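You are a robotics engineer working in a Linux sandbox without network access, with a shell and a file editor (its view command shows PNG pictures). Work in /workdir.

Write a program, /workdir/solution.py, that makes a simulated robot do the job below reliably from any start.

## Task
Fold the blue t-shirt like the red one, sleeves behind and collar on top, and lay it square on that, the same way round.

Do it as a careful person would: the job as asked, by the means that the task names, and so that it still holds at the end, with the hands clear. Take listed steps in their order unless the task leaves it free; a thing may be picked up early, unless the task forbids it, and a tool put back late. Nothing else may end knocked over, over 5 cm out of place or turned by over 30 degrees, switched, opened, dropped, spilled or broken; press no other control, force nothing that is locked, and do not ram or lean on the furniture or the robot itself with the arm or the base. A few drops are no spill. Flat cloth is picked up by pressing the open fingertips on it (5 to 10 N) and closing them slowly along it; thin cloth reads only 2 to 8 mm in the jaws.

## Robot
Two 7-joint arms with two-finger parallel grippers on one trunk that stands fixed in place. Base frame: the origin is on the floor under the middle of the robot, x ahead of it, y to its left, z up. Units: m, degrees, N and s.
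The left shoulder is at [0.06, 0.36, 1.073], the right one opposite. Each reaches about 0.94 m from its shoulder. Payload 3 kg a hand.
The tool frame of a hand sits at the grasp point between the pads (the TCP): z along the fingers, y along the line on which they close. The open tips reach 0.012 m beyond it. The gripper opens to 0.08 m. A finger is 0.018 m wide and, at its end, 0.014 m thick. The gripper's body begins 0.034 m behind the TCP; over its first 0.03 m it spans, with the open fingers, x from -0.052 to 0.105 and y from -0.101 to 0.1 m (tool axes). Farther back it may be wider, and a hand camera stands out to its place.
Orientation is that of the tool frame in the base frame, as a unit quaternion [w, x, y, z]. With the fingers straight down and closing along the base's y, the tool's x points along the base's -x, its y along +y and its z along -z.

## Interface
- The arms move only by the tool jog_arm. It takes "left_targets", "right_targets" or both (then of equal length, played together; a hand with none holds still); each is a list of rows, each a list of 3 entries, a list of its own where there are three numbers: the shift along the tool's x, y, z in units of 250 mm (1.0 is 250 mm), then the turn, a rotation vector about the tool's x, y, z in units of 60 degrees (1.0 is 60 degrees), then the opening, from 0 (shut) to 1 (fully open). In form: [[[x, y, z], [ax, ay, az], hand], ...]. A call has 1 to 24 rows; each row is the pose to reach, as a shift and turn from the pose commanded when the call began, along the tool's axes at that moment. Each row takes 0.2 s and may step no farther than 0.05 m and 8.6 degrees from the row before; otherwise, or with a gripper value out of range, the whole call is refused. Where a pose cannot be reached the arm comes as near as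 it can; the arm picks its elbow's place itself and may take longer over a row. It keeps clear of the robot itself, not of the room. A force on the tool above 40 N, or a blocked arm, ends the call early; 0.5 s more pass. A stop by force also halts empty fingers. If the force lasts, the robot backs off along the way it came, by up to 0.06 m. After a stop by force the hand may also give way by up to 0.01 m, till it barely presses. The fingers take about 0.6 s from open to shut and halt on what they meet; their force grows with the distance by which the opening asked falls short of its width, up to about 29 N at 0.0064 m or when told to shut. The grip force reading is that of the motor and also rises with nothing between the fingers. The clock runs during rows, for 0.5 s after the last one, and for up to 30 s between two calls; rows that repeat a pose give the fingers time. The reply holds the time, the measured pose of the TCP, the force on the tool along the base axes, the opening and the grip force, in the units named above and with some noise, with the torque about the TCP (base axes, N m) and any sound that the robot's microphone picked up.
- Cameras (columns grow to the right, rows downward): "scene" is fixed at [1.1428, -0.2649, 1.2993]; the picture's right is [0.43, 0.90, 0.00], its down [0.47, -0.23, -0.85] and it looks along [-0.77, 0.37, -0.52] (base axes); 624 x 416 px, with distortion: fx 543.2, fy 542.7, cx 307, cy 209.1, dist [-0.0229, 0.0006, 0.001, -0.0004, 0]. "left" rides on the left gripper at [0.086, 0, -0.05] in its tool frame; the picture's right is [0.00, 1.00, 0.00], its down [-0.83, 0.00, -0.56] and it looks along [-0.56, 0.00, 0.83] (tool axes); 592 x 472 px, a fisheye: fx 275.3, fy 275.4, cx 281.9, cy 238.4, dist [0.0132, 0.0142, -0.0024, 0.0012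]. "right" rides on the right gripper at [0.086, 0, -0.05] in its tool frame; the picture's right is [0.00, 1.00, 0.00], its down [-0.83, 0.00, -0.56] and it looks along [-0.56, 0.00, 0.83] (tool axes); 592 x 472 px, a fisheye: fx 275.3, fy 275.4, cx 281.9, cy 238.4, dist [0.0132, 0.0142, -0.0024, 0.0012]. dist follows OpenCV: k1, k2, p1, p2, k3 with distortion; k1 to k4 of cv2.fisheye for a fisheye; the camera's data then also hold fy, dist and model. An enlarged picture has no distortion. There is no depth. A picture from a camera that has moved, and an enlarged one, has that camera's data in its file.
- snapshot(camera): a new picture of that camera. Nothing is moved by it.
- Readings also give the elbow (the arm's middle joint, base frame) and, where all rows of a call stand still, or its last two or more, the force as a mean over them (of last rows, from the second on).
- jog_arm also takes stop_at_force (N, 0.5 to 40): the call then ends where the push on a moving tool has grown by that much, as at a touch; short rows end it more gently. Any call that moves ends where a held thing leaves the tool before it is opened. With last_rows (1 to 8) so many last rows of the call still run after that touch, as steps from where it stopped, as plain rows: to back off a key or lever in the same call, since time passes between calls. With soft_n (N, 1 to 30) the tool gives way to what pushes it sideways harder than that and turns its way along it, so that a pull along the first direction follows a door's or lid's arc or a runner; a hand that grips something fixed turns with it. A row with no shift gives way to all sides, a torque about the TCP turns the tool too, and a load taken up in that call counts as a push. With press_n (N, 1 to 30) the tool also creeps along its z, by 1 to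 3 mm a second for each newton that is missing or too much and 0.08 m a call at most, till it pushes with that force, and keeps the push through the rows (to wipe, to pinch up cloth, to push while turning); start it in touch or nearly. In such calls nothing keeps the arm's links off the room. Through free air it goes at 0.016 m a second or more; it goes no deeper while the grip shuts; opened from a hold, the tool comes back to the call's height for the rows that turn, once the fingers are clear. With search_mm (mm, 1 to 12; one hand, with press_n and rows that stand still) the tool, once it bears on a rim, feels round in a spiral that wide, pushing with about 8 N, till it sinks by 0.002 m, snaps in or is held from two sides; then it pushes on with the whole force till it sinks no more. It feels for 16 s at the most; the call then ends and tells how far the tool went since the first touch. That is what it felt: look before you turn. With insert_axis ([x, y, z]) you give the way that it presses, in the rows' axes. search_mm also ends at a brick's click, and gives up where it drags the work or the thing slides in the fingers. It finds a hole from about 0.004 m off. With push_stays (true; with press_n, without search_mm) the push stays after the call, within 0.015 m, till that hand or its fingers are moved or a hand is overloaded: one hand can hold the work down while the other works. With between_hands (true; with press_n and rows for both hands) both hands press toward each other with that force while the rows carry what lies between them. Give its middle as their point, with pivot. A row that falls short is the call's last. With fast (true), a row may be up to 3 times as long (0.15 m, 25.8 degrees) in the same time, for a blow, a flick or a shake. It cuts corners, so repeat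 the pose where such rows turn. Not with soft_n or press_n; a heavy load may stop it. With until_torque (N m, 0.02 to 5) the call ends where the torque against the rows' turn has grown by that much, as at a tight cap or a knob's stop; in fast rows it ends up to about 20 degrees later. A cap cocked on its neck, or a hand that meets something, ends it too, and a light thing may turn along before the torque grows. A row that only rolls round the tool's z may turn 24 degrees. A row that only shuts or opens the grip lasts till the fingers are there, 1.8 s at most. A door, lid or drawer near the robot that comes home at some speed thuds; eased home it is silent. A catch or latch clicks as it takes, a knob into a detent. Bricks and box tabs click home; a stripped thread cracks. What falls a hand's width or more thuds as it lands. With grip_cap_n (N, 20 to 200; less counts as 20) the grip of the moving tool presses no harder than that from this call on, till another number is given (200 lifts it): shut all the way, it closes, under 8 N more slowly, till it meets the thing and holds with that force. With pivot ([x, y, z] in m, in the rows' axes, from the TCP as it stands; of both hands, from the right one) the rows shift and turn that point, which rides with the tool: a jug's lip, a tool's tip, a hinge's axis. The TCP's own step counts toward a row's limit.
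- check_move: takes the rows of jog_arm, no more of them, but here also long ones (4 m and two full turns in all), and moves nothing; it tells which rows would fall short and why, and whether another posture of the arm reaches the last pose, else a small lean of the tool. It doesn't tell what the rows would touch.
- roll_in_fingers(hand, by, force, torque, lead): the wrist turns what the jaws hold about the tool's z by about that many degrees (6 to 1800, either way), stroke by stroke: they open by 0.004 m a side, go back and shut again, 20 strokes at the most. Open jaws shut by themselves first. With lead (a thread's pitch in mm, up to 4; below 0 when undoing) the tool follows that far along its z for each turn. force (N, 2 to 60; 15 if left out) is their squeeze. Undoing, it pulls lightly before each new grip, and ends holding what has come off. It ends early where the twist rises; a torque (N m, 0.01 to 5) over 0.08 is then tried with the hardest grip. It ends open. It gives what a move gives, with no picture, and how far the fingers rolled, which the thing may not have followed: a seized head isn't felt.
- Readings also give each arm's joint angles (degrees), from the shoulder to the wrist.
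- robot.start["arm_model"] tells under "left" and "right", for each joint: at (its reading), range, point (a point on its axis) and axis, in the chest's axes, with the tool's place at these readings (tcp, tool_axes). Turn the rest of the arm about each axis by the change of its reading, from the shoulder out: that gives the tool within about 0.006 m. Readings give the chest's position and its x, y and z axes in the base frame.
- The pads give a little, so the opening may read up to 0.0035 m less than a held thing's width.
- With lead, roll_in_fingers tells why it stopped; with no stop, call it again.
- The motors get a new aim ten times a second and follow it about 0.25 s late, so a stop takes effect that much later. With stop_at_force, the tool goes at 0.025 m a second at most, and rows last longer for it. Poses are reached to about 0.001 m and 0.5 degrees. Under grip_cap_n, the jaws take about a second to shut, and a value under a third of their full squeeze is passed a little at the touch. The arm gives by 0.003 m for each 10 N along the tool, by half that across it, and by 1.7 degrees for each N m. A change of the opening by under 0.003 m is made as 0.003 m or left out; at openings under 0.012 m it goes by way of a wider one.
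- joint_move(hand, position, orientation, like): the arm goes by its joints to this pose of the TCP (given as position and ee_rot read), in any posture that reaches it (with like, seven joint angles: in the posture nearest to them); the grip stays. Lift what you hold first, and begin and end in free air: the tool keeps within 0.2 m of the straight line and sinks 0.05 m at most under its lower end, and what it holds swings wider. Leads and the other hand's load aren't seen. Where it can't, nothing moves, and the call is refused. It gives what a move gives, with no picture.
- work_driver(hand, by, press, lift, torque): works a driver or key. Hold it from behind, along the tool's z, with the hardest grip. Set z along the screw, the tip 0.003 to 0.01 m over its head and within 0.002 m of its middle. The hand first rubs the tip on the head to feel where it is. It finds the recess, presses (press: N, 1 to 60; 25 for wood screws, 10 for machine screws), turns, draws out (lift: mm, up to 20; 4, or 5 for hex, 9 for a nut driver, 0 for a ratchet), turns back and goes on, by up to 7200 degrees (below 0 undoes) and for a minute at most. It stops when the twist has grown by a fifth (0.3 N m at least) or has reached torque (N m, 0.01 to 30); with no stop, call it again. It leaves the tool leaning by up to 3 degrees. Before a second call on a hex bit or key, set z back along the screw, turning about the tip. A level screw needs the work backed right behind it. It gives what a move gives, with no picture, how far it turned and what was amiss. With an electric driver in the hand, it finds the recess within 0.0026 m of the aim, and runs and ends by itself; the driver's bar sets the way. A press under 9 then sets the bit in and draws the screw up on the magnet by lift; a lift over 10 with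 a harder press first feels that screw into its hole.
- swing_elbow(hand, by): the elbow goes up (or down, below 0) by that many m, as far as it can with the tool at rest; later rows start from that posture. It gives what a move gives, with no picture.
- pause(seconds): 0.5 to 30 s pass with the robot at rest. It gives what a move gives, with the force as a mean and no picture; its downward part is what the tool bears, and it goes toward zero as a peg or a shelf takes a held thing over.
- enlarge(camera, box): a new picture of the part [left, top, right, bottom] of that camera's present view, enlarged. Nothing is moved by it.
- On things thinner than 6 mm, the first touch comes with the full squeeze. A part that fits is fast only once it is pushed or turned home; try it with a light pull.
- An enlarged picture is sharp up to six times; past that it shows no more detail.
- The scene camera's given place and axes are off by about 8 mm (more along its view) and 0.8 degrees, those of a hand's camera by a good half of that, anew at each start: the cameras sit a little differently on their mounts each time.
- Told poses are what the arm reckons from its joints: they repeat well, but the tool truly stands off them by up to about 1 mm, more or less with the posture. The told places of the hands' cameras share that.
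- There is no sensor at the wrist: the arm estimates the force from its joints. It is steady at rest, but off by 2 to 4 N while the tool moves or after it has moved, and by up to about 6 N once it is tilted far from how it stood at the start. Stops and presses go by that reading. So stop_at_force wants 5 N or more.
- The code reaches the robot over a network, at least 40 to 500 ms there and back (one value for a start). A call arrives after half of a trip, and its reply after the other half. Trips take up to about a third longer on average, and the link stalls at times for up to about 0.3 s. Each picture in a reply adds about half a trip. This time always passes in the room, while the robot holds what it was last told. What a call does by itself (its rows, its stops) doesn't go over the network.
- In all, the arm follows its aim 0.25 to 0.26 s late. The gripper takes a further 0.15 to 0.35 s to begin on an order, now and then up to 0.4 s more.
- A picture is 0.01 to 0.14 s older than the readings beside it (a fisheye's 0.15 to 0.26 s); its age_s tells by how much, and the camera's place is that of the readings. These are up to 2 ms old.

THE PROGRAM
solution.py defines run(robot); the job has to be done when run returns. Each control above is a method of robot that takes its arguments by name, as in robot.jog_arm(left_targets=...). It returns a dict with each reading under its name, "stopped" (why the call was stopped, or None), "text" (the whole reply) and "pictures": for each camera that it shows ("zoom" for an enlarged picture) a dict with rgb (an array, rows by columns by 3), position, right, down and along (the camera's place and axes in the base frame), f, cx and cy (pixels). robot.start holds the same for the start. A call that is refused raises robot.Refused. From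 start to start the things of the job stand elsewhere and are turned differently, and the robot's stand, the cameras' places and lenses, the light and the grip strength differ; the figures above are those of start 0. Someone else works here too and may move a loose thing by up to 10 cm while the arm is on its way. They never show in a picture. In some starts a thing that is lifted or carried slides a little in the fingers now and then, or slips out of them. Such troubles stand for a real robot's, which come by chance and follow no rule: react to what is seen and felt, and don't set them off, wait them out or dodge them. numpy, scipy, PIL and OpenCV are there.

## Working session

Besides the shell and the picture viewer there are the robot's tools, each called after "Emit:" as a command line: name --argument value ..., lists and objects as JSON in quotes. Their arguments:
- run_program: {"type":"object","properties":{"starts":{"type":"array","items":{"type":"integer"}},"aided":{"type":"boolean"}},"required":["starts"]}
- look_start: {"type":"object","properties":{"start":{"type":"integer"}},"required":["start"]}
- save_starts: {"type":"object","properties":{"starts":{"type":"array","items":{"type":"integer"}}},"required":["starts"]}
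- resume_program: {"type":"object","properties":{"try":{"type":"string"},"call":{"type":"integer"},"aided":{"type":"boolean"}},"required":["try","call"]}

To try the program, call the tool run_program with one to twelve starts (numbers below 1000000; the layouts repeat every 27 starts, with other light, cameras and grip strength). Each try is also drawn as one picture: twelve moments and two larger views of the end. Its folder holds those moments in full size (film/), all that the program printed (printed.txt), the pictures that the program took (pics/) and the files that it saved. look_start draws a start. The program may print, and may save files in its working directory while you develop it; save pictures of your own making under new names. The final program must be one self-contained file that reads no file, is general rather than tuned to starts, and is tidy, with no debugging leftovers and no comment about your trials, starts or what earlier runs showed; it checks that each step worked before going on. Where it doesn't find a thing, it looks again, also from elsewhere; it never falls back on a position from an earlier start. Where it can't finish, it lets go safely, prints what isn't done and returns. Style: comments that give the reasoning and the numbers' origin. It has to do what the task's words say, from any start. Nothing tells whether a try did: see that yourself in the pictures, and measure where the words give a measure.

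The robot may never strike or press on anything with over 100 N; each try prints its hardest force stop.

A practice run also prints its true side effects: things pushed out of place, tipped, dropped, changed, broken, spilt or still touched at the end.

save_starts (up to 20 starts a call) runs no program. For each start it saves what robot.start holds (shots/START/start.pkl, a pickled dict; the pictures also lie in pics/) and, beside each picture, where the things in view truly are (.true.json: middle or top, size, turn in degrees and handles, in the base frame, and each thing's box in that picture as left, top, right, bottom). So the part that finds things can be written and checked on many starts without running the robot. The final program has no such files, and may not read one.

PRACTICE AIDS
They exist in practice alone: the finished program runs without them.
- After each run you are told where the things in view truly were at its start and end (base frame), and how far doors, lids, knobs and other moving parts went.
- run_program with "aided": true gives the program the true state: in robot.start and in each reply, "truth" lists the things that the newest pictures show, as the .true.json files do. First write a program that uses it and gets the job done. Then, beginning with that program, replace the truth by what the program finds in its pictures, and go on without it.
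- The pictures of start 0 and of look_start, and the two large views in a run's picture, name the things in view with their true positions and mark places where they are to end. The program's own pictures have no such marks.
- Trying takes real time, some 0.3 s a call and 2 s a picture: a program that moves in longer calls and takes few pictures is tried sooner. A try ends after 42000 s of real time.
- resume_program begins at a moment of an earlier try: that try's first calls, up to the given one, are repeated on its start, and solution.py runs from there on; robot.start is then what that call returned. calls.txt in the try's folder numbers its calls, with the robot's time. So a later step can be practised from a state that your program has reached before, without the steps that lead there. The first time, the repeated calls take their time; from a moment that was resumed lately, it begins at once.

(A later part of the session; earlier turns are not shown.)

```bash
cd /workdir; cat base.py; cat solution.py; ls runs | tail -30
```

```text
import numpy as np, cv2, time, os, pickle, glob
from scipy.spatial.transform import Rotation as Rot, Slerp
SIDES=('left','right')
def quat2R(q): return Rot.from_quat([q[1],q[2],q[3],q[0]]).as_matrix()
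def R2quat(R):
    q=Rot.from_matrix(R).as_quat(); return [float(q[3]),float(q[0]),float(q[1]),float(q[2])]
DOWN=np.diag([-1.,1,-1])
def orient(yaw=0., lean=0., roll=0.):
    """fingers down; heading yaw (deg); tips leaned toward the heading by lean"""
    return (Rot.from_euler('z',yaw,degrees=True)*Rot.from_euler('y',-lean,degrees=True)*Rot.from_euler('x',roll,degrees=True)).as_matrix()@DOWN
def leaned(yaw, toward, lean):
    a=np.radians(toward); return Rot.from_rotvec(np.radians(lean)*np.array([np.sin(a),-np.cos(a),0])).as_matrix()@orient(yaw)
LOG=open('log.txt','w') if 'runs' in os.getcwd() else None
def say(*a): print(*a,file=LOG,flush=True)
class Bot:
    def __init__(s, robot):
        s.r=robot; s.last=robot.start; s.grip={h:(1.0 if s.last[h+'_width']>0.07 else 0.0 if s.last[h+'_width']<0.02 else s.last[h+'_width']/0.08) for h in SIDES}
        s.t0=time.time(); s.n=0; s.truth=None; s.note(robot.start)
    def note(s,r):
        for t in r.get('truth',[]):
            if 'blue' in t['name']: s.truth=t
    def pos(s,h): return np.array(s.last[h+'_position'])
    def rot(s,h): return quat2R(s.last[h+'_ee_rot'])
    def log(s,tag):
        L=s.last
        say(f"[{time.time()-s.t0:5.0f}] t={L['t']} {tag}", *[f"{h[0]}:{np.round(L[h+'_position'],3).tolist()} Fz{L[h+'_force'][2]} w{L[h+'_width']}" for h in SIDES],(L['stopped'] or ''), *[l for l in L['text'].split('\n') if ':' not in l or 'short' in l])
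    def rows(s, paths, **kw):
        n=len(next(iter(paths.values())))
        for i in range(0,n,24):
            a={}
            for h,path in paths.items():
                p0,R0=s.pos(h),s.rot(h)
                a[h+'_targets']=[[ (R0.T@(p-p0)/0.25).tolist(), (Rot.from_matrix(R0.T@R).as_rotvec(degrees=True)/60).tolist(), float(g)] for p,R,g in path[i:i+24]]
                s.grip[h]=path[min(i+23,n-1)][2]
            s.last=s.r.jog_arm(**a,**kw)
            if s.last['stopped']: break
        return s.last
    def path(s, step=0.045, turn=8.2, tag='', ease=False, **kw):
        """kw: hand -> list of waypoints (p,R,grip), equal lengths"""
        W={h:kw.pop(h) for h in SIDES if h in kw}
        for h in W:
            cur=(s.pos(h),s.rot(h),s.grip[h]); out=[cur]
            for g in W[h]:
                g=list(g)+[None]*3
                cur=(np.array(g[0],float) if g[0] is not None else cur[0], g[1] if g[1] is not None else cur[1], g[2] if g[2] is not None else cur[2]); out.append(cur)
            W[h]=out
        m=len(next(iter(W.values())))
        T=[0]
        for i in range(1,m):
            T.append(T[-1]+max(1e-3,*[max(np.linalg.norm(w[i][0]-w[i-1][0])/step,np.degrees(Rot.from_matrix(w[i-1][1].T@w[i][1]).magnitude())/turn) for w in W.values()]))
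        n=int(np.ceil(T[-1])); v=np.ones(n)
        if ease: v=np.convolve(v,np.ones(6))
        ts=np.minimum(np.cumsum(v)/v.sum()*T[-1],T[-1])
        paths={}
        for h,w in W.items():
            Rs=Slerp(T,Rot.from_matrix([x[1] for x in w]))(ts).as_matrix()
            P=np.array([np.interp(ts,T,[x[0][k] for x in w]) for k in range(3)]).T
            paths[h]=[(P[j],Rs[j],w[max(1,int(np.searchsorted(T,ts[j]-1e-9)))][2]) for j in range(len(ts))]
        s.rows(paths,**kw); s.log('path '+tag); return s.last
    def move(s,**kw):
        for h in SIDES:
            if h in kw: kw[h]=[kw[h]]
        return s.path(**kw)
    def hand(s,**kw):
        s.rows({h:[(s.pos(h),s.rot(h),g)] for h,g in kw.items()}); s.log('hand')
    def pinch(s,h,p,R,open_=0.6,z=0.728):
        s.path(**{h:[([*p,z+0.09],R,open_),([*p,z+0.03],),]})
        P=np.array([*p,z+0.019])
        s.rows({h:[(P,R,open_)]*2},press_n=6); s.log('press')
        P=s.pos(h)
        s.rows({h:[(P,R,g) for g in (open_/2,0,0)]},press_n=6); s.log('pinch')
    def snap(s,*cs):
        for c in cs:
            r=s.r.snapshot(camera=c); s.note(r); s.last={**r,'stopped':None} if 'left_position' in r else s.last
            f=sorted(glob.glob('pics/*.png'))[-1]
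            if s.truth: say('   ',f,s.truth['own_corners'],s.truth['neck'],s.truth['lies_open'],s.truth['top_z'])
            else: say('   ',f)
        return r['pictures'][c]
    def corner(s,n): return np.array(s.truth['own_corners'][{'H1':0,'H2':1,'S2':2,'S1':3}[n]])
SH={'left':np.array([0.06,0.36,1.073]),'right':np.array([0.06,-0.36,1.073])}
def ang(d): return np.degrees(np.arctan2(d[1],d[0]))
def unit(a): return np.array([np.cos(np.radians(a)),np.sin(np.radians(a))])
def stretch(h,p,R):
    w=np.array(p)-0.207*R[:,2]-SH[h]; a=w@R[:,2]
    return np.hypot(a,np.linalg.norm(w-a*R[:,2])-0.088)
def yaw_in(h,p,yaw):
    r=ang(np.array(p[:2])-SH[h][:2]); mid=r+(45 if h=='right' else -45)
    y=(yaw-mid+180)%360-180+mid
    return y if abs(y-mid)<152 else None
def best_pose(h,pts,heading,both=True):
    """yaw and pitch (per point) that reach the points"""
    out=[]
    for k,y0 in enumerate((heading,heading+180) if both else (heading,)):
        y=yaw_in(h,pts[0],y0)
        if y is None or yaw_in(h,pts[-1],y0) is None: continue
        ls=[];cost=0.02*k
        for p in pts:
            hi=14 if p[2]<0.76 else 30
            c=[(max(0,stretch(h,p,orient(y,l))-0.705)*100+abs(l)/60,l) for l in range(-30,hi+1,2)]
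            cost+=min(c)[0]; ls.append(min(c)[1])
        out.append((cost,h,y,ls))
    return min(out) if out else (99,h,0,[0]*len(pts))
import sys, os
sys.path.insert(0,'/workdir')
from base import *
Z=0.728
O=np.array([0.235,0.245]); U=unit(-45); V=unit(45)
def T(u,v,z=0): return np.array([*(O+u*U+v*V),Z+0.012+z])
def uv(p): return np.array([(p[:2]-O)@U,(p[:2]-O)@V])
PARK={'left':([0.5,0.36,1.1],-20),'right':([0.55,-0.4,1.1],20)}
def cur_yaw(b,h):
    R=b.rot(h); y=ang(R[:2,1])-90
    r=ang(b.pos(h)[:2]-SH[h][:2]); mid=r+(45 if h=='right' else -45)
    return (y-mid+180)%360-180+mid
def travel(b,h,p,yaw,lean,g=None,park=True):
    y0=cur_yaw(b,h); p0=b.pos(h); p=np.array(p)
    W={h:[(p0+(p-p0)*f,orient(y0+(yaw-y0)*f,lean),g) for f in (0.5,1)]}
    o='left' if h=='right' else 'right'
    if park and np.linalg.norm(b.pos(o)-PARK[o][0])>0.02:
        y1=cur_yaw(b,o); b.path(**{o:[(b.pos(o)+(PARK[o][0]-b.pos(o))*f,orient(y1+(PARK[o][1]-y1)*f)) for f in (0.5,1)]},fast=True,step=0.08,turn=22)
    b.path(**W,fast=True,step=0.08,turn=22)
def look(b,h='right'):
    travel(b,h,[0.68,-0.07 if h=='right' else 0.0,1.08],20 if h=='right' else -20,-15,1); b.snap(h,'scene')
    say('   UV',{n:uv(b.corner(n)).round(3).tolist() for n in ('H1','H2','S1','S2')},uv(np.array(b.truth['neck'])).round(3))
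def choose(pts,heading,hands=SIDES,both=True):
    c=min(best_pose(h,pts,heading,both) for h in hands); say('choose',c); return c[1:]
def down(b,h,p,R,g,n=6,th=0.004):
    b.path(**{h:[([*p[:2],Z+0.012+th+0.008],R,g)]})
    P=np.array([*p[:2],Z+0.012+th+0.001])
    b.rows({h:[(P,R,g)]*2},press_n=n); b.log('press')
def pinch(b,h,p,yaw,lean,g,shift=None,th=0.004,n=6):
    travel(b,h,[*p[:2],Z+0.1],yaw,lean,g); R=orient(yaw,lean)
    down(b,h,p,R,g,n,th); P=b.pos(h)
    s=np.zeros(3) if shift is None else np.array([*shift,0])
    b.rows({h:[(P+s*f,R,g*(1-f)) for f in (0.25,0.5,0.75,1,1)]},press_n=n); b.log('pinch')
def carry(b,h,q,yaw,l0,l1,hgt,zend=0.012,pre=None):
    p=b.pos(h); q=np.array([*q[:2],Z+0.012+zend]); W=[]
    if pre is not None:
        p=np.array([*pre[:2],Z+0.04]); W=[(b.pos(h)+[0,0,0.02],),(p,)]
    for t in np.linspace(0,np.pi,7)[1:]:
        f=(1-np.cos(t))/2; W.append((p+(q-p)*f+[0,0,hgt*np.sin(t)],orient(yaw,l0+(l1-l0)*min(1,2*f))))
    b.path(**{h:W},step=0.03,tag='carry')
def letgo(b,h,g=0.4):
    b.hand(**{h:g}); b.move(**{h:(b.pos(h)+[0,0,0.09],)})
def fold(b,p,q,style,hgt=0.55,pre=None,th=0.004,g=0.45,zend=0.012,out=None):
    d=(q-p)[:2]; d/=np.linalg.norm(d)
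    if style=='edge':
        p=p+[*(d*0.018),0]; q=q-[*(d*0.006),0]; hd=ang(d)+90; sh=d*g*0.04
        q=q-[*(sh*0.5),0]
    else:
        o=-d if out is None else out
        p=p-[*(o*0.016),0]; q=q+[*((o-2*(o@d)*d)*-0.01),0]; hd=ang(-o); sh=None
    h,yaw,ls=choose([p,q+[0,0,0.025]],hd)
    pinch(b,h,p,yaw,ls[0],g,sh,th)
    L=np.linalg.norm((q-(p if pre is None else pre))[:2])
    carry(b,h,q,yaw,ls[0],ls[1],hgt*L/2,zend,pre); b.snap('scene'); letgo(b,h)
def airgrab(b,h,name,up=0.014):
    sg=1 if h=='left' else -1
    R=orient(-90*sg,88)
    c=b.corner(name)
    b.move(**{h:(c+[0,sg*0.13,up],R,1)})
    b.snap(h); c=b.corner(name)
    b.move(**{h:(c+[0,sg*0.0,up],R,1)},step=0.03)
    b.snap(h)
    b.hand(**{h:0}); b.snap(h)
def run(robot):
    b=Bot(robot)
    k=int(os.getcwd().split('start')[-1])//27
    p=np.array([0.552,0.0]); yaw=-10
    b.path(left=[([0.5,0.32,1.1],orient(-90,0)),([0.47,0.30,1.05],orient(-90,88))],right=[([*p,0.9],orient(yaw/2)),([*p,0.85],orient(yaw),0.6)])
    down(b,'right',p,orient(yaw),0.6); P=b.pos('right')
    b.rows({'right':[(P,orient(yaw),g) for g in (0.3,0)]},press_n=6); b.log('pinch')
    b.path(right=[([*p,1.05],orient(40)),([0.46,-0.08,1.45],orient(90))],ease=True)
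    b.snap('left')
    airgrab(b,'left','S2')
    w=0.222; uc=0.55
    def both(v,z,l,dirn=45): return dict(left=(T(uc-w,v,z),leaned(-45,dirn-45,l)),right=(T(uc+w,v,z),leaned(135,dirn-25,l)))
    lean={10:-75,11:60}.get(k,0)
    b.path(left=[([0.5,0.12,1.15],orient(-75,40)),(T(uc-w,-0.06,0.42),leaned(-45,45,lean))],right=[([0.55,-0.22,1.3],orient(110,0)),(T(uc+w,-0.06,0.42),leaned(135,45,lean))],ease=True)
    b.snap('scene','left','right')
    b.move(**both(-0.07,0.12,0)); b.snap('scene')
    B=[both(0.05,0.07,15),both(0.19,0.06,38),both(0.19,0.035,38)]
    b.path(left=[(x['left'][0]+[0,0,0.035],orient(-45)) for x in B],right=[x['right'] for x in B]); b.snap('scene')
    b.hand(left=0.5,right=0.5)
    b.move(left=(b.pos('left')+[0,0,0.1],),right=(b.pos('right')+[-0.03,0,0.1],))
    look(b)
    N=np.array(b.truth['neck']); vs=(uv(b.corner('S1'))[1]+uv(b.corner('S2'))[1])/2; un,vn=uv(N)
    if vn<vs:
        a=T(un,vn+0.015); e=T(un,vn+0.17)
        if k%5 in (2,3):
            yaw=135
            travel(b,'right',T(un+0.10,0.025,0.08),yaw,0,0); down(b,'right',T(un+0.10,0.025),orient(yaw),0,8)
            b.rows({'right':[(b.pos('right'),orient(yaw),0)]*2},press_n=8,push_stays=True); b.log('pin')
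            a=T(un-0.03,vn+0.02); e=T(un-0.03,vn+0.17)
            h,yaw,ls='left',-45,[0,0]
            g=0
        else:
            h,yaw,ls=choose([a,e],45,['left']); g=[0,0.9,0,0,0.9][k%5]
        travel(b,h,a+[0,0,0.08],yaw,ls[0],g,park=k%5 not in (2,3))
        R=orient(yaw,ls[0])
        if k%5 in (3,4):
            b.move(**{h:(a+[0,0,0.0075],R)}); b.move(**{h:(e+[0,0,0.0075],orient(yaw,ls[1]))},step=0.02,tag='brush')
        else:
            down(b,h,a,R,g,4,0.008); P=b.pos(h)
            b.rows({h:[(P+(e-a)*f,orient(yaw,ls[0]+(ls[1]-ls[0])*f),g) for f in np.linspace(0,1,9)[1:]]},press_n=4); b.log('brush')
        b.snap('scene')
        b.move(left=(b.pos('left')+[0,0,0.1],),right=(b.pos('right')+[0,0,0.1],))
        look(b)
    style='edge' if k%2 else 'tip'
    hw=0.092
    uc=uv(np.array(b.truth['neck']))[0]
    for n,sg in (('S1',1),('S2',-1)):
        c=uv(b.corner(n)); c=c+np.array([-sg*0.02,-0.03])
        p=T(*c); q=T(2*(uc+sg*hw)-c[0],c[1])
        fold(b,p,q,style,th=0.004 if b.corner(n)[2]<0.75 else b.corner(n)[2]-Z,zend=0.015)
        look(b)
    vh=min(uv(b.corner('H1'))[1],uv(b.corner('H2'))[1])-(Z-min(b.corner('H1')[2],b.corner('H2')[2]))*0.8
    sl=0.025-vh; say('slide',sl)
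    a=T(uc,0.16); e=T(uc,0.16+sl)
    h,yaw,ls=choose([a,e],45)
    if (k//2)%2:
        pinch(b,h,a,yaw,ls[0],0.6,th=0.012); b.path(**{h:[(b.pos(h)+[0,0,0.004],),(e+[0,0,0.012],orient(yaw,ls[1]))]},step=0.02); b.snap('scene'); letgo(b,h)
    else:
        travel(b,h,a+[0,0,0.08],yaw,ls[0],1); down(b,h,a,orient(yaw,ls[0]),1,5,0.012); P=b.pos(h)
        b.rows({h:[(P+(e-a)*f,orient(yaw,ls[0]+(ls[1]-ls[0])*f),1) for f in np.linspace(0,1,9)[1:]]},press_n=5); b.log('slide'); b.snap('scene')
        b.move(**{h:(b.pos(h)+[0,0,0.1],)})
    look(b)
    if min(b.corner('H1')[2],b.corner('H2')[2])<Z-0.01: return
    H={n:b.corner(n)[:2] for n in ('H1','H2')}; M=(H['H1']+H['H2'])/2
    ax=np.array(b.truth['neck'])[:2]-M; ax/=np.linalg.norm(ax); lat=np.array([ax[1],-ax[0]])
    hh=[0.088,0.078][(k//4)%2]
    for n,sg in (('H1',1),('H2',-1)):
        c=b.corner(n)[:2]+(ax*0.018 if style=='edge' else 0); x=(c-M)@lat
        fold(b,np.array([*c,Z+.012]),np.array([*(c+2*(sg*hh-x)*lat),Z+.012]),style,0.7,out=(sg*lat-ax)/2**.5,zend=0.01)
        look(b)
    N=np.array(b.truth['neck'])[:2]; vM=(N-M)@ax
    back=0.10
    p=np.array([*M,Z+.012]); q=np.array([*(N-ax*(0.015+back)),Z+.012])
    st='edge' if (k//3)%2 else 'tip'
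    fold(b,p,q,st,0.5,pre=p-[*(ax*back),0],th=0.008,g=0.45 if st=='edge' else 0.9,zend=0.025)
    look(b)
    return
004_start0
005_start0
006_start0
006_start27
006_start54
006_start81
007_start0
007_start108
007_start135
007_start162
007_start189
007_start216
007_start243
007_start27
007_start270
007_start297
007_start54
007_start81
008_start0
008_start108
008_start135
008_start162
008_start189
008_start216
008_start243
008_start27
008_start270
008_start297
008_start54
008_start81
```

```bash
cd /workdir; cat lib0.py; cat mont.py; ls runs/008_start270 runs/008_start270/pics runs/008_start216/pics; cat runs/008_start270/log.txt | cut -c1-250
```

```text
import numpy as np, cv2, pickle, json
def project(p, X):
    d = X - p['position']
    x, y, z = d@p['right'], d@p['down'], d@p['along']
    k = p.get('dist')
    if p.get('model')=='fisheye':
        r = np.hypot(x,y)+1e-12; th=np.arctan2(r,z)
        t = th*(1+k[0]*th**2+k[1]*th**4+k[2]*th**6+k[3]*th**8)
        u, v = x/r*t, y/r*t
        ok = th<1.15
    else:
        ok = z>0.02
        z=np.where(ok,z,1)
        u,v=x/z,y/z
        ok&=(u*u+v*v<1.2)
        if k is not None:
            r2=u*u+v*v; g=1+k[0]*r2+k[1]*r2*r2+k[4]*r2**3
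            u,v=u*g+2*k[2]*u*v+k[3]*(r2+2*u*u), v*g+k[2]*(r2+2*v*v)+2*k[3]*u*v
    return p['cx']+p['f']*u, p['cy']+p.get('fy',p['f'])*v, ok
def ortho(p, z=0.73, x0=1.3,x1=0.1,y0=0.9,y1=-0.9,res=0.003):
    xs=np.arange(x0,x1,-res); ys=np.arange(y0,y1,-res)
    X=np.stack([*np.meshgrid(xs,ys,indexing='ij'),np.full((len(xs),len(ys)),z)],-1)
    u,v,ok=project(p,X)
    im=cv2.remap(p['rgb'],u.astype('f4'),v.astype('f4'),cv2.INTER_LINEAR)
    im[~ok]=0
    return im
def load(fn):
    fn=fn.replace('.png','')
    p=json.load(open(fn+'.json'))
    for k in ('position','right','down','along','dist'):
        if k in p: p[k]=np.array(p[k])
    p['rgb']=cv2.imread(fn+'.png')[...,::-1].copy()
    return p
def grid(f,z=0.733,x0=1.05,x1=0.45,y0=0.33,y1=-0.3,res=0.001):
    a=ortho(load(f) if isinstance(f,str) else f,z,x0,x1,y0,y1,res)[...,::-1].copy()
    for x in np.arange(0.2,1.25,0.1): cv2.putText(a,'%.1f'%x,(0,int((x0-x)/res)),0,0.4,(0,255,255)); cv2.line(a,(0,int((x0-x)/res)),(2000,int((x0-x)/res)),(90,90,90))
    for y in np.arange(-0.8,0.7,0.1): cv2.putText(a,'%.1f'%y,(int((y0-y)/res),30),0,0.4,(0,255,255)); cv2.line(a,(int((y0-y)/res),0),(int((y0-y)/res),2000),(90,90,90))
    return a
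import cv2,numpy as np,sys,glob,os
def mont(files,out,cols=3,w=592,h=472):
    ims=[]
    for f in files:
        a=cv2.imread(f) if isinstance(f,str) else f
        s=min(w/a.shape[1],h/a.shape[0]); a=cv2.resize(a,None,fx=s,fy=s,interpolation=cv2.INTER_AREA if s<1 else cv2.INTER_CUBIC)
        c=np.zeros((h,w,3),'u1'); c[:a.shape[0],:a.shape[1]]=a[:h,:w]
        if isinstance(f,str): cv2.putText(c,f.split('/')[1][:12]+' '+os.path.basename(f)[:-4],(4,14),0,0.45,(0,255,255),1)
        ims.append(c)
    while len(ims)%cols: ims.append(ims[0]*0)
    cv2.imwrite(out,np.vstack([np.hstack(ims[i:i+cols]) for i in range(0,len(ims),cols)]),[cv2.IMWRITE_JPEG_QUALITY,90])
if __name__=='__main__':
    cols,w,h=map(int,sys.argv[1:4])
    mont(sys.argv[4:],'tmp/a.jpg',cols,w,h)
runs/008_start216/pics:
000_left.json
000_left.png
000_right.json
000_right.png
000_scene.json
000_scene.png
009_left.json
009_left.png
011_left.json
011_left.png
014_left.json
014_left.png
016_left.json
016_left.png
019_scene.json
019_scene.png
020_left.json
020_left.png
021_right.json
021_right.png
023_scene.json
023_scene.png
025_scene.json
025_scene.png
031_right.json
031_right.png
032_scene.json
032_scene.png
042_scene.json
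042_scene.png
047_right.json
047_right.png
048_scene.json
048_scene.png
056_scene.json
056_scene.png
061_right.json
061_right.png
062_scene.json
062_scene.png
071_scene.json
071_scene.png
077_right.json
077_right.png
078_scene.json
078_scene.png
085_scene.json
085_scene.png
090_right.json
090_right.png
091_scene.json
091_scene.png
098_scene.json
098_scene.png
102_right.json
102_right.png
103_scene.json
103_scene.png
111_scene.json
111_scene.png
116_right.json
116_right.png
118_scene.json
118_scene.png
126_scene.json
126_scene.png
131_right.json
131_right.png
132_scene.json
132_scene.png

runs/008_start270:
calls.txt
film
film.png
log.txt
pics
printed.txt
solution.py

runs/008_start270/pics:
000_left.json
000_left.png
000_right.json
000_right.png
000_scene.json
000_scene.png
009_left.json
009_left.png
011_left.json
011_left.png
013_left.json
013_left.png
016_left.json
016_left.png
018_scene.json
018_scene.png
019_left.json
019_left.png
020_right.json
020_right.png
022_scene.json
022_scene.png
024_scene.json
024_scene.png
030_right.json
030_right.png
031_scene.json
031_scene.png
038_scene.json
038_scene.png
043_right.json
043_right.png
044_scene.json
044_scene.png
[    4] t=5.8 path  l:[0.47, 0.3, 1.051] Fz-0.8 w0.08 r:[0.553, -0.0, 0.85] Fz3.1 w0.0481 
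[   28] t=7.7 path  l:[0.47, 0.3, 1.051] Fz0.4 w0.08 r:[0.552, -0.0, 0.752] Fz2.2 w0.0481 
[   48] t=8.7 press l:[0.47, 0.3, 1.051] Fz0.4 w0.08 r:[0.553, 0.001, 0.747] Fz1.2 w0.0481 
[  104] t=11.1 pinch l:[0.47, 0.3, 1.051] Fz0.8 w0.08 r:[0.553, 0.001, 0.745] Fz6.0 w0.0032 
[  206] t=16.4 path  l:[0.47, 0.3, 1.05] Fz1.1 w0.08 r:[0.459, -0.083, 1.447] Fz1.2 w0.003 
    pics/009_left.png [[0.455, -0.051, 1.096], [0.496, -0.095, 0.945], [0.452, -0.028, 0.984], [0.458, -0.094, 1.438]] [0.422, -0.119, 1.214] 0.14 1.446
[  227] t=18.1 path  l:[0.45, 0.102, 0.997] Fz0.8 w0.08 r:[0.458, -0.083, 1.447] Fz1.3 w0.003 
    pics/011_left.png [[0.45, -0.049, 1.096], [0.472, -0.092, 0.944], [0.439, -0.022, 0.985], [0.458, -0.094, 1.438]] [0.419, -0.119, 1.214] 0.13 1.446
[  248] t=19.9 path  l:[0.439, -0.022, 0.999] Fz-0.4 w0.08 r:[0.459, -0.082, 1.447] Fz2.8 w0.003 
    pics/013_left.png [[0.449, -0.061, 1.096], [0.479, -0.086, 0.944], [0.437, -0.041, 0.983], [0.458, -0.094, 1.438]] [0.423, -0.127, 1.216] 0.12 1.446
[  273] t=21.8 hand l:[0.439, -0.022, 0.999] Fz-1.4 w0.0023 r:[0.458, -0.083, 1.448] Fz3.3 w0.003 
    pics/016_left.png [[0.449, -0.058, 1.096], [0.48, -0.087, 0.944], [0.436, -0.04, 0.982], [0.458, -0.094, 1.438]] [0.422, -0.125, 1.215] 0.12 1.446
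[  337] t=25.8 path  l:[0.46, 0.039, 1.156] Fz-0.2 w0.0023 r:[0.638, -0.279, 1.232] Fz1.1 w0.003  right hand out of reach, approached as far as the arm can: row 14 (row 14: the arm is stretched; short by 0.017 m and 5.0 degrees)
    pics/018_scene.png [[0.621, -0.26, 0.878], [0.485, 0.005, 0.854], [0.443, 0.039, 1.139], [0.639, -0.292, 1.227]] [0.557, -0.139, 1.045] 0.2 1.231
    pics/019_left.png [[0.615, -0.264, 0.878], [0.487, 0.005, 0.854], [0.443, 0.039, 1.139], [0.639, -0.292, 1.227]] [0.559, -0.138, 1.045] 0.2 1.232
    pics/020_right.png [[0.619, -0.262, 0.878], [0.486, 0.005, 0.854], [0.443, 0.039, 1.139], [0.639, -0.292, 1.227]] [0.558, -0.138, 1.045] 0.2 1.232
[  404] t=29.8 path  l:[0.416, -0.037, 0.86] Fz1.3 w0.0023 r:[0.729, -0.35, 0.86] Fz1.3 w0.003 
    pics/022_scene.png [[0.648, -0.262, 0.526], [0.445, -0.049, 0.559], [0.403, -0.029, 0.843], [0.737, -0.359, 0.85]] [0.571, -0.193, 0.735] 0.18 0.878
[  457] t=32.7 path  l:[0.602, 0.147, 0.811] Fz1.9 w0.0023 r:[0.914, -0.167, 0.777] Fz2.5 w0.003 
    pics/024_scene.png [[0.67, -0.253, 0.656], [0.462, -0.043, 0.681], [0.589, 0.155, 0.794], [0.927, -0.175, 0.772]] [0.695, -0.068, 0.736] 0.6 0.827
[  480] t=34.1 hand l:[0.602, 0.147, 0.811] Fz2.7 w0.0405 r:[0.914, -0.167, 0.777] Fz3.5 w0.04 
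[  492] t=35.5 path  l:[0.602, 0.147, 0.911] Fz1.6 w0.0405 r:[0.884, -0.167, 0.876] Fz3.1 w0.04 
[  493] t=37.7 path  l:[0.502, 0.358, 1.101] Fz1.4 w0.0405 r:[0.884, -0.167, 0.876] Fz1.8 w0.04 
[  494] t=40.1 path  l:[0.502, 0.358, 1.101] Fz1.9 w0.0405 r:[0.681, -0.071, 1.081] Fz1.3 w0.08 
    pics/030_right.png [[0.674, -0.251, 0.655], [0.463, -0.042, 0.679], [0.587, 0.145, 0.77], [0.935, -0.166, 0.736]] [0.694, -0.068, 0.736] 0.61 0.782
    pics/031_scene.png [[0.674, -0.251, 0.655], [0.463, -0.042, 0.679], [0.587, 0.145, 0.77], [0.935, -0.166, 0.736]] [0.694, -0.068, 0.736] 0.61 0.782
   UV {'H1': [0.661, -0.04], 'H2': [0.364, -0.042], 'S1': [0.786, 0.204], 'S2': [0.32, 0.178]} [0.546 0.103]
choose (np.float64(1.2109272151114587), 'left', np.float64(-135.0), [0, -30])
[  497] t=42.3 path  l:[0.502, 0.356, 1.101] Fz1.2 w0.0405 r:[0.55, -0.402, 1.101] Fz2.0 w0.08 
[  499] t=45.2 path  l:[0.705, -0.054, 0.821] Fz1.8 w0.0 r:[0.55, -0.4, 1.101] Fz2.3 w0.08 
[  501] t=46.4 path  l:[0.705, -0.058, 0.756] Fz0.0 w0.0 r:[0.551, -0.4, 1.101] Fz1.9 w0.08 
[  511] t=47.4 press l:[0.705, -0.057, 0.747] Fz1.8 w0.0 r:[0.55, -0.4, 1.101] Fz2.2 w0.08 
[  545] t=49.6 brush l:[0.812, 0.05, 0.756] Fz1.3 w0.0 r:[0.55, -0.4, 1.101] Fz2.3 w0.08 
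    pics/038_scene.png [[0.676, -0.25, 0.69], [0.477, -0.051, 0.699], [0.595, 0.123, 0.744], [0.939, -0.141, 0.747]] [0.807, 0.046, 0.736] 0.71 0.771
[  563] t=50.9 path  l:[0.811, 0.05, 0.856] Fz-0.2 w0.0 r:[0.55, -0.401, 1.201] Fz0.0 w0.08 
[  570] t=53.0 path  l:[0.501, 0.36, 1.099] Fz1.0 w0.0 r:[0.551, -0.401, 1.2] Fz2.0 w0.08 
[  571] t=54.8 path  l:[0.501, 0.362, 1.099] Fz-1.1 w0.0 r:[0.68, -0.068, 1.079] Fz0.9 w0.08 
    pics/043_right.png [[0.676, -0.25, 0.69], [0.477, -0.051, 0.699], [0.594, 0.123, 0.744], [0.938, -0.141, 0.747]] [0.809, 0.043, 0.736] 0.71 0.775
    pics/044_scene.png [[0.676, -0.25, 0.69], [0.477, -0.051, 0.699], [0.594, 0.123, 0.744], [0.938, -0.141, 0.747]] [0.809, 0.043, 0.736] 0.71 0.775
   UV {'H1': [0.662, -0.038], 'H2': [0.38, -0.038], 'S1': [0.77, 0.224], 'S2': [0.34, 0.168]} [0.549 0.263]
choose (np.float64(4.691318852388559), 'right', np.float64(135.00000000000003), [-30, 0])
[  574] t=56.7 path  l:[0.501, 0.362, 1.099] Fz0.2 w0.0 r:[0.715, -0.082, 1.039] Fz2.0 w0.0359  right hand out of reach, approached as far as the arm can: row 2 (row 2: the arm is stretched; short by 0.055 m and 19.0 degrees)
[  575] t=57.7 path  l:[0.501, 0.362, 1.099] Fz1.3 w0.0 r:[0.732, -0.088, 1.006] Fz2.2 w0.0359  right hand out of reach, approached as far as the arm can: row 2 (row 2: the arm is stretched; short by 0.02 m and 5.0 degrees)
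```

```bash
cd /workdir; P=runs/008_start216/pics; python3 mont.py 3 592 472 $P/031_right.png $P/047_right.png $P/061_right.png $P/077_right.png $P/090_right.png $P/102_right.png $P/116_right.png $P/131_right.png $P/132_scene.png; cp tmp/a.jpg tmp/b.jpg; python3 mont.py 3 592 472 runs/008_start270/pics/030_right.png runs/008_start270/pics/043_right.png $(for k in 108 243 27 162 0 81 297; do ls runs/008_start$k/pics/*right.png | tail -1; done); grep -v "^    pics" runs/008_start216/log.txt | cut -c1-200 | tail -90
```

```text
[  201] t=15.7 path  l:[0.47, 0.301, 1.05] Fz-3.7 w0.08 r:[0.462, -0.085, 1.448] Fz1.0 w0.0031 
[  232] t=18.1 path  l:[0.442, 0.11, 1.0] Fz-4.0 w0.08 r:[0.462, -0.085, 1.447] Fz0.2 w0.0031 
[  262] t=20.7 path  l:[0.438, -0.015, 1.0] Fz-2.7 w0.08 r:[0.462, -0.085, 1.447] Fz0.6 w0.0031 
[  303] t=24.2 hand l:[0.438, -0.015, 1.0] Fz-2.7 w0.003 r:[0.462, -0.085, 1.447] Fz0.7 w0.0031 
[  394] t=29.4 path  l:[0.425, -0.029, 1.16] Fz-2.5 w0.003 r:[0.738, -0.343, 1.16] Fz0.4 w0.0031 
[  473] t=33.6 path  l:[0.417, -0.036, 0.861] Fz-2.4 w0.003 r:[0.732, -0.35, 0.86] Fz1.3 w0.0031 
[  534] t=36.8 path  l:[0.602, 0.148, 0.809] Fz-3.6 w0.003 r:[0.915, -0.166, 0.776] Fz-1.6 w0.003 
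[  570] t=38.9 hand l:[0.601, 0.148, 0.809] Fz-2.5 w0.04 r:[0.915, -0.166, 0.776] Fz-0.8 w0.04 
[  580] t=40.6 path  l:[0.602, 0.149, 0.91] Fz-2.7 w0.04 r:[0.885, -0.167, 0.875] Fz-1.3 w0.04 
[  581] t=42.3 path  l:[0.5, 0.36, 1.099] Fz-3.1 w0.04 r:[0.885, -0.167, 0.875] Fz-0.7 w0.04 
[  582] t=44.7 path  l:[0.5, 0.36, 1.099] Fz-1.2 w0.04 r:[0.679, -0.07, 1.08] Fz3.4 w0.08 
   UV {'H1': [0.657, -0.042], 'H2': [0.361, -0.042], 'S1': [0.785, 0.195], 'S2': [0.316, 0.189]} [0.54  0.106]
[  586] t=48.0 path  l:[0.5, 0.361, 1.1] Fz-2.6 w0.04 r:[0.705, -0.189, 0.821] Fz2.2 w0.0 
[  590] t=49.5 path  l:[0.5, 0.36, 1.099] Fz-1.9 w0.04 r:[0.706, -0.191, 0.751] Fz0.9 w0.0 
[  599] t=50.9 press l:[0.5, 0.36, 1.099] Fz-1.7 w0.04 r:[0.705, -0.19, 0.745] Fz4.5 w0.0 
[  610] t=52.2 pin l:[0.5, 0.36, 1.099] Fz-1.6 w0.04 r:[0.705, -0.19, 0.745] Fz6.9 w0.0 
[  636] t=55.3 path  l:[0.675, 0.002, 0.836] Fz-0.5 w0.0 r:[0.706, -0.19, 0.745] Fz8.0 w0.0  left hand out of reach, approached as far as the arm can: row 7 (row 7: the arm would meet the other arm; s
[  647] t=57.2 path  l:[0.674, -0.001, 0.831] Fz-0.6 w0.0 r:[0.706, -0.19, 0.745] Fz7.6 w0.0  left hand out of reach, approached as far as the arm can: row 1 (row 1: the arm would meet the other arm; 
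[  662] t=59.9 path brush l:[0.792, 0.079, 0.748] Fz-1.1 w0.0 r:[0.706, -0.19, 0.744] Fz8.7 w0.0 
[  674] t=62.2 path  l:[0.792, 0.079, 0.848] Fz-3.4 w0.0 r:[0.705, -0.19, 0.84] Fz0.2 w0.0 
[  676] t=64.6 path  l:[0.5, 0.359, 1.101] Fz0.0 w0.0 r:[0.704, -0.189, 0.841] Fz0.7 w0.0 
[  677] t=66.7 path  l:[0.501, 0.359, 1.101] Fz-0.6 w0.0 r:[0.681, -0.07, 1.079] Fz0.8 w0.0798 
   UV {'H1': [0.657, -0.04], 'H2': [0.361, -0.042], 'S1': [0.785, 0.195], 'S2': [0.316, 0.189]} [0.54  0.106]
choose (np.float64(2.7782577359232503), 'right', np.float64(135.0), [-30, 0])
[  680] t=70.2 path  l:[0.501, 0.359, 1.101] Fz-1.3 w0.0 r:[0.718, -0.09, 1.03] Fz0.6 w0.036  right hand out of reach, approached as far as the arm can: row 2 (row 2: the arm is stretched; short by 0.
[  683] t=73.9 path  l:[0.501, 0.359, 1.101] Fz-1.8 w0.0 r:[0.871, -0.163, 0.768] Fz-0.7 w0.036  right hand out of reach, approached as far as the arm can: row 12 (row 12: the arm is stretched; short 
[  685] t=75.1 press l:[0.501, 0.359, 1.101] Fz-1.8 w0.0 r:[0.871, -0.163, 0.766] Fz-0.3 w0.036  right hand out of reach, approached as far as the arm can: row 1 (row 1: the arm is stretched; short by
[  690] t=77.7 pinch l:[0.501, 0.359, 1.101] Fz-2.8 w0.0 r:[0.874, -0.167, 0.759] Fz-0.5 w0.0 
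[  693] t=80.7 path carry l:[0.5, 0.359, 1.101] Fz-0.2 w0.0 r:[0.713, 0.002, 0.756] Fz1.4 w0.0 
[  705] t=83.1 hand l:[0.501, 0.359, 1.101] Fz-0.1 w0.0 r:[0.713, 0.002, 0.756] Fz1.1 w0.032 
[  710] t=84.5 path  l:[0.501, 0.359, 1.101] Fz-0.9 w0.0 r:[0.712, 0.001, 0.846] Fz2.0 w0.032 
[  712] t=87.5 path  l:[0.501, 0.359, 1.101] Fz-2.2 w0.0 r:[0.68, -0.069, 1.08] Fz2.3 w0.08 
   UV {'H1': [0.657, -0.04], 'H2': [0.361, -0.042], 'S1': [0.785, 0.197], 'S2': [0.317, 0.188]} [0.54  0.106]
choose (0.0, 'left', np.float64(-45.0), [0, 0])
[  715] t=91.0 path  l:[0.501, 0.358, 1.101] Fz-2.2 w0.0 r:[0.55, -0.4, 1.1] Fz2.7 w0.08 
[  716] t=93.0 path  l:[0.596, 0.108, 0.828] Fz-1.8 w0.036 r:[0.55, -0.4, 1.101] Fz1.1 w0.08 
[  716] t=94.1 path  l:[0.597, 0.107, 0.792] Fz-1.0 w0.036 r:[0.55, -0.4, 1.101] Fz1.0 w0.08 
[  719] t=95.4 press l:[0.596, 0.107, 0.776] Fz0.7 w0.036 r:[0.551, -0.4, 1.1] Fz0.5 w0.08 
[  725] t=98.1 pinch l:[0.596, 0.108, 0.768] Fz-0.1 w0.0 r:[0.551, -0.4, 1.1] Fz0.4 w0.08 
[  728] t=101.0 path carry l:[0.735, -0.032, 0.755] Fz-1.7 w0.0 r:[0.551, -0.4, 1.1] Fz0.9 w0.08 
[  731] t=103.3 hand l:[0.735, -0.032, 0.755] Fz-1.3 w0.032 r:[0.551, -0.4, 1.1] Fz0.9 w0.08 
[  732] t=104.7 path  l:[0.735, -0.032, 0.844] Fz-3.0 w0.032 r:[0.551, -0.4, 1.1] Fz0.9 w0.08 
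[  733] t=107.2 path  l:[0.502, 0.361, 1.1] Fz-2.3 w0.032 r:[0.551, -0.4, 1.1] Fz1.3 w0.08 
[  734] t=109.2 path  l:[0.501, 0.361, 1.1] Fz-0.1 w0.032 r:[0.68, -0.07, 1.081] Fz2.6 w0.08 
   UV {'H1': [0.657, -0.04], 'H2': [0.361, -0.042], 'S1': [0.785, 0.197], 'S2': [0.317, 0.188]} [0.54  0.106]
slide 0.1275193000900062
choose (np.float64(1.1026307703277967), 'left', np.float64(-134.99999999999997), [0, -30])
[  737] t=112.7 path  l:[0.501, 0.36, 1.1] Fz-2.4 w0.032 r:[0.549, -0.401, 1.1] Fz1.4 w0.08 
[  738] t=115.2 path  l:[0.73, -0.022, 0.82] Fz-1.6 w0.0795 r:[0.55, -0.4, 1.101] Fz1.2 w0.08 
[  740] t=116.5 path  l:[0.73, -0.024, 0.76] Fz-0.7 w0.0795 r:[0.55, -0.4, 1.1] Fz0.9 w0.08 
[  744] t=117.9 press l:[0.73, -0.024, 0.748] Fz-1.7 w0.0795 r:[0.551, -0.4, 1.1] Fz1.1 w0.08 
[  761] t=120.4 slide l:[0.819, 0.064, 0.751] Fz-0.9 w0.0795 r:[0.551, -0.4, 1.1] Fz0.9 w0.08 
[  775] t=122.6 path  l:[0.819, 0.064, 0.85] Fz-1.4 w0.0795 r:[0.551, -0.4, 1.1] Fz1.0 w0.08 
[  776] t=125.2 path  l:[0.498, 0.358, 1.101] Fz-2.2 w0.0795 r:[0.55, -0.4, 1.1] Fz1.3 w0.08 
[  777] t=128.0 path  l:[0.499, 0.357, 1.101] Fz-3.0 w0.0795 r:[0.68, -0.073, 1.082] Fz2.0 w0.08 
   UV {'H1': [0.671, 0.002], 'H2': [0.356, 0.025], 'S1': [0.784, 0.308], 'S2': [0.332, 0.267]} [0.541 0.221]
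choose (0.0, 'right', np.float64(82.52686775750149), [0, 0])
[  780] t=131.1 path  l:[0.498, 0.357, 1.102] Fz-2.1 w0.0795 r:[0.712, -0.212, 0.829] Fz3.0 w0.0358 
[  785] t=133.2 path  l:[0.498, 0.357, 1.102] Fz-2.6 w0.0795 r:[0.713, -0.211, 0.75] Fz0.3 w0.0358 
[  790] t=134.5 press l:[0.498, 0.357, 1.102] Fz-2.7 w0.0795 r:[0.714, -0.212, 0.744] Fz7.6 w0.0359 
[  809] t=137.7 pinch l:[0.498, 0.357, 1.102] Fz-3.0 w0.0795 r:[0.714, -0.212, 0.745] Fz6.1 w0.0031 
[  823] t=139.8 path carry l:[0.498, 0.357, 1.102] Fz-3.8 w0.0795 r:[0.636, -0.119, 0.749] Fz6.0 w0.0031 
[  844] t=142.7 hand l:[0.498, 0.357, 1.102] Fz-3.6 w0.0795 r:[0.636, -0.118, 0.75] Fz2.2 w0.0321 
[  853] t=144.0 path  l:[0.499, 0.357, 1.101] Fz-3.8 w0.0795 r:[0.636, -0.119, 0.837] Fz0.9 w0.0321 
[  855] t=145.9 path  l:[0.498, 0.357, 1.102] Fz-0.3 w0.0795 r:[0.678, -0.07, 1.081] Fz3.4 w0.08 
   UV {'H1': [0.556, 0.013], 'H2': [0.361, 0.023], 'S1': [0.774, 0.234], 'S2': [0.33, 0.268]} [0.528 0.218]
choose (0.0, 'left', np.float64(-7.473132242498508), [0, 0])
[  858] t=149.5 path  l:[0.498, 0.357, 1.101] Fz-2.5 w0.0795 r:[0.551, -0.4, 1.099] Fz1.5 w0.08 
[  859] t=151.8 path  l:[0.522, 0.005, 0.827] Fz-0.1 w0.0361 r:[0.551, -0.4, 1.099] Fz0.6 w0.08 
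[  862] t=153.3 path  l:[0.522, 0.003, 0.752] Fz-0.1 w0.0361 r:[0.552, -0.4, 1.099] Fz0.6 w0.08 
[  870] t=154.7 press l:[0.523, 0.004, 0.744] Fz7.0 w0.0361 r:[0.551, -0.4, 1.099] Fz0.8 w0.08 
[  892] t=157.8 pinch l:[0.523, 0.003, 0.744] Fz5.9 w0.0021 r:[0.551, -0.4, 1.099] Fz0.9 w0.08 
[  907] t=159.9 path carry l:[0.585, -0.087, 0.747] Fz-0.2 w0.0021 r:[0.551, -0.4, 1.099] Fz1.0 w0.08 
[  922] t=162.1 hand l:[0.585, -0.087, 0.747] Fz0.0 w0.032 r:[0.551, -0.4, 1.099] Fz1.1 w0.08 
[  932] t=163.4 path  l:[0.585, -0.085, 0.836] Fz-3.7 w0.0321 r:[0.552, -0.4, 1.099] Fz1.3 w0.08 
[  934] t=166.5 path  l:[0.501, 0.36, 1.099] Fz-2.7 w0.0321 r:[0.551, -0.4, 1.099] Fz2.1 w0.08 
[  935] t=168.6 path  l:[0.501, 0.36, 1.099] Fz-0.8 w0.0321 r:[0.68, -0.069, 1.08] Fz1.4 w0.08 
   UV {'H1': [0.561, 0.002], 'H2': [0.47, 0.004], 'S1': [0.772, 0.242], 'S2': [0.334, 0.264]} [0.529 0.206]
choose (0.0, 'left', np.float64(44.8210038106653), [0, 0])
[  938] t=172.7 path  l:[0.501, 0.36, 1.099] Fz-1.4 w0.0321 r:[0.551, -0.4, 1.1] Fz0.0 w0.08 
[  940] t=176.0 path  l:[0.619, -0.095, 0.826] Fz-2.4 w0.0721 r:[0.551, -0.4, 1.1] Fz0.1 w0.08 
[  946] t=178.0 path  l:[0.619, -0.097, 0.756] Fz-2.5 w0.0721 r:[0.551, -0.4, 1.1] Fz0.4 w0.08 
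[  956] t=179.4 press l:[0.62, -0.098, 0.748] Fz9.0 w0.0719 r:[0.551, -0.4, 1.1] Fz0.4 w0.08 
[ 1005] t=184.5 pinch l:[0.621, -0.098, 0.748] Fz5.8 w0.0074 r:[0.551, -0.4, 1.1] Fz-0.1 w0.08 
[ 1038] t=187.8 path carry l:[0.656, -0.06, 0.762] Fz1.7 w0.0072 r:[0.551, -0.4, 1.1] Fz0.4 w0.08 
[ 1064] t=189.9 hand l:[0.656, -0.059, 0.762] Fz0.0 w0.0321 r:[0.551, -0.4, 1.1] Fz0.2 w0.08 
[ 1077] t=191.5 path  l:[0.655, -0.06, 0.85] Fz-1.4 w0.0322 r:[0.551, -0.4, 1.1] Fz0.6 w0.08 
[ 1084] t=193.8 path  l:[0.499, 0.357, 1.102] Fz-1.3 w0.0322 r:[0.552, -0.4, 1.1] Fz1.3 w0.08 
[ 1086] t=196.5 path  l:[0.499, 0.358, 1.102] Fz-1.6 w0.0322 r:[0.679, -0.071, 1.08] Fz1.7 w0.08 
   UV {'H1': [0.532, 0.052], 'H2': [0.514, 0.057], 'S1': [0.755, 0.113], 'S2': [0.314, 0.15]} [0.515 0.112]
```

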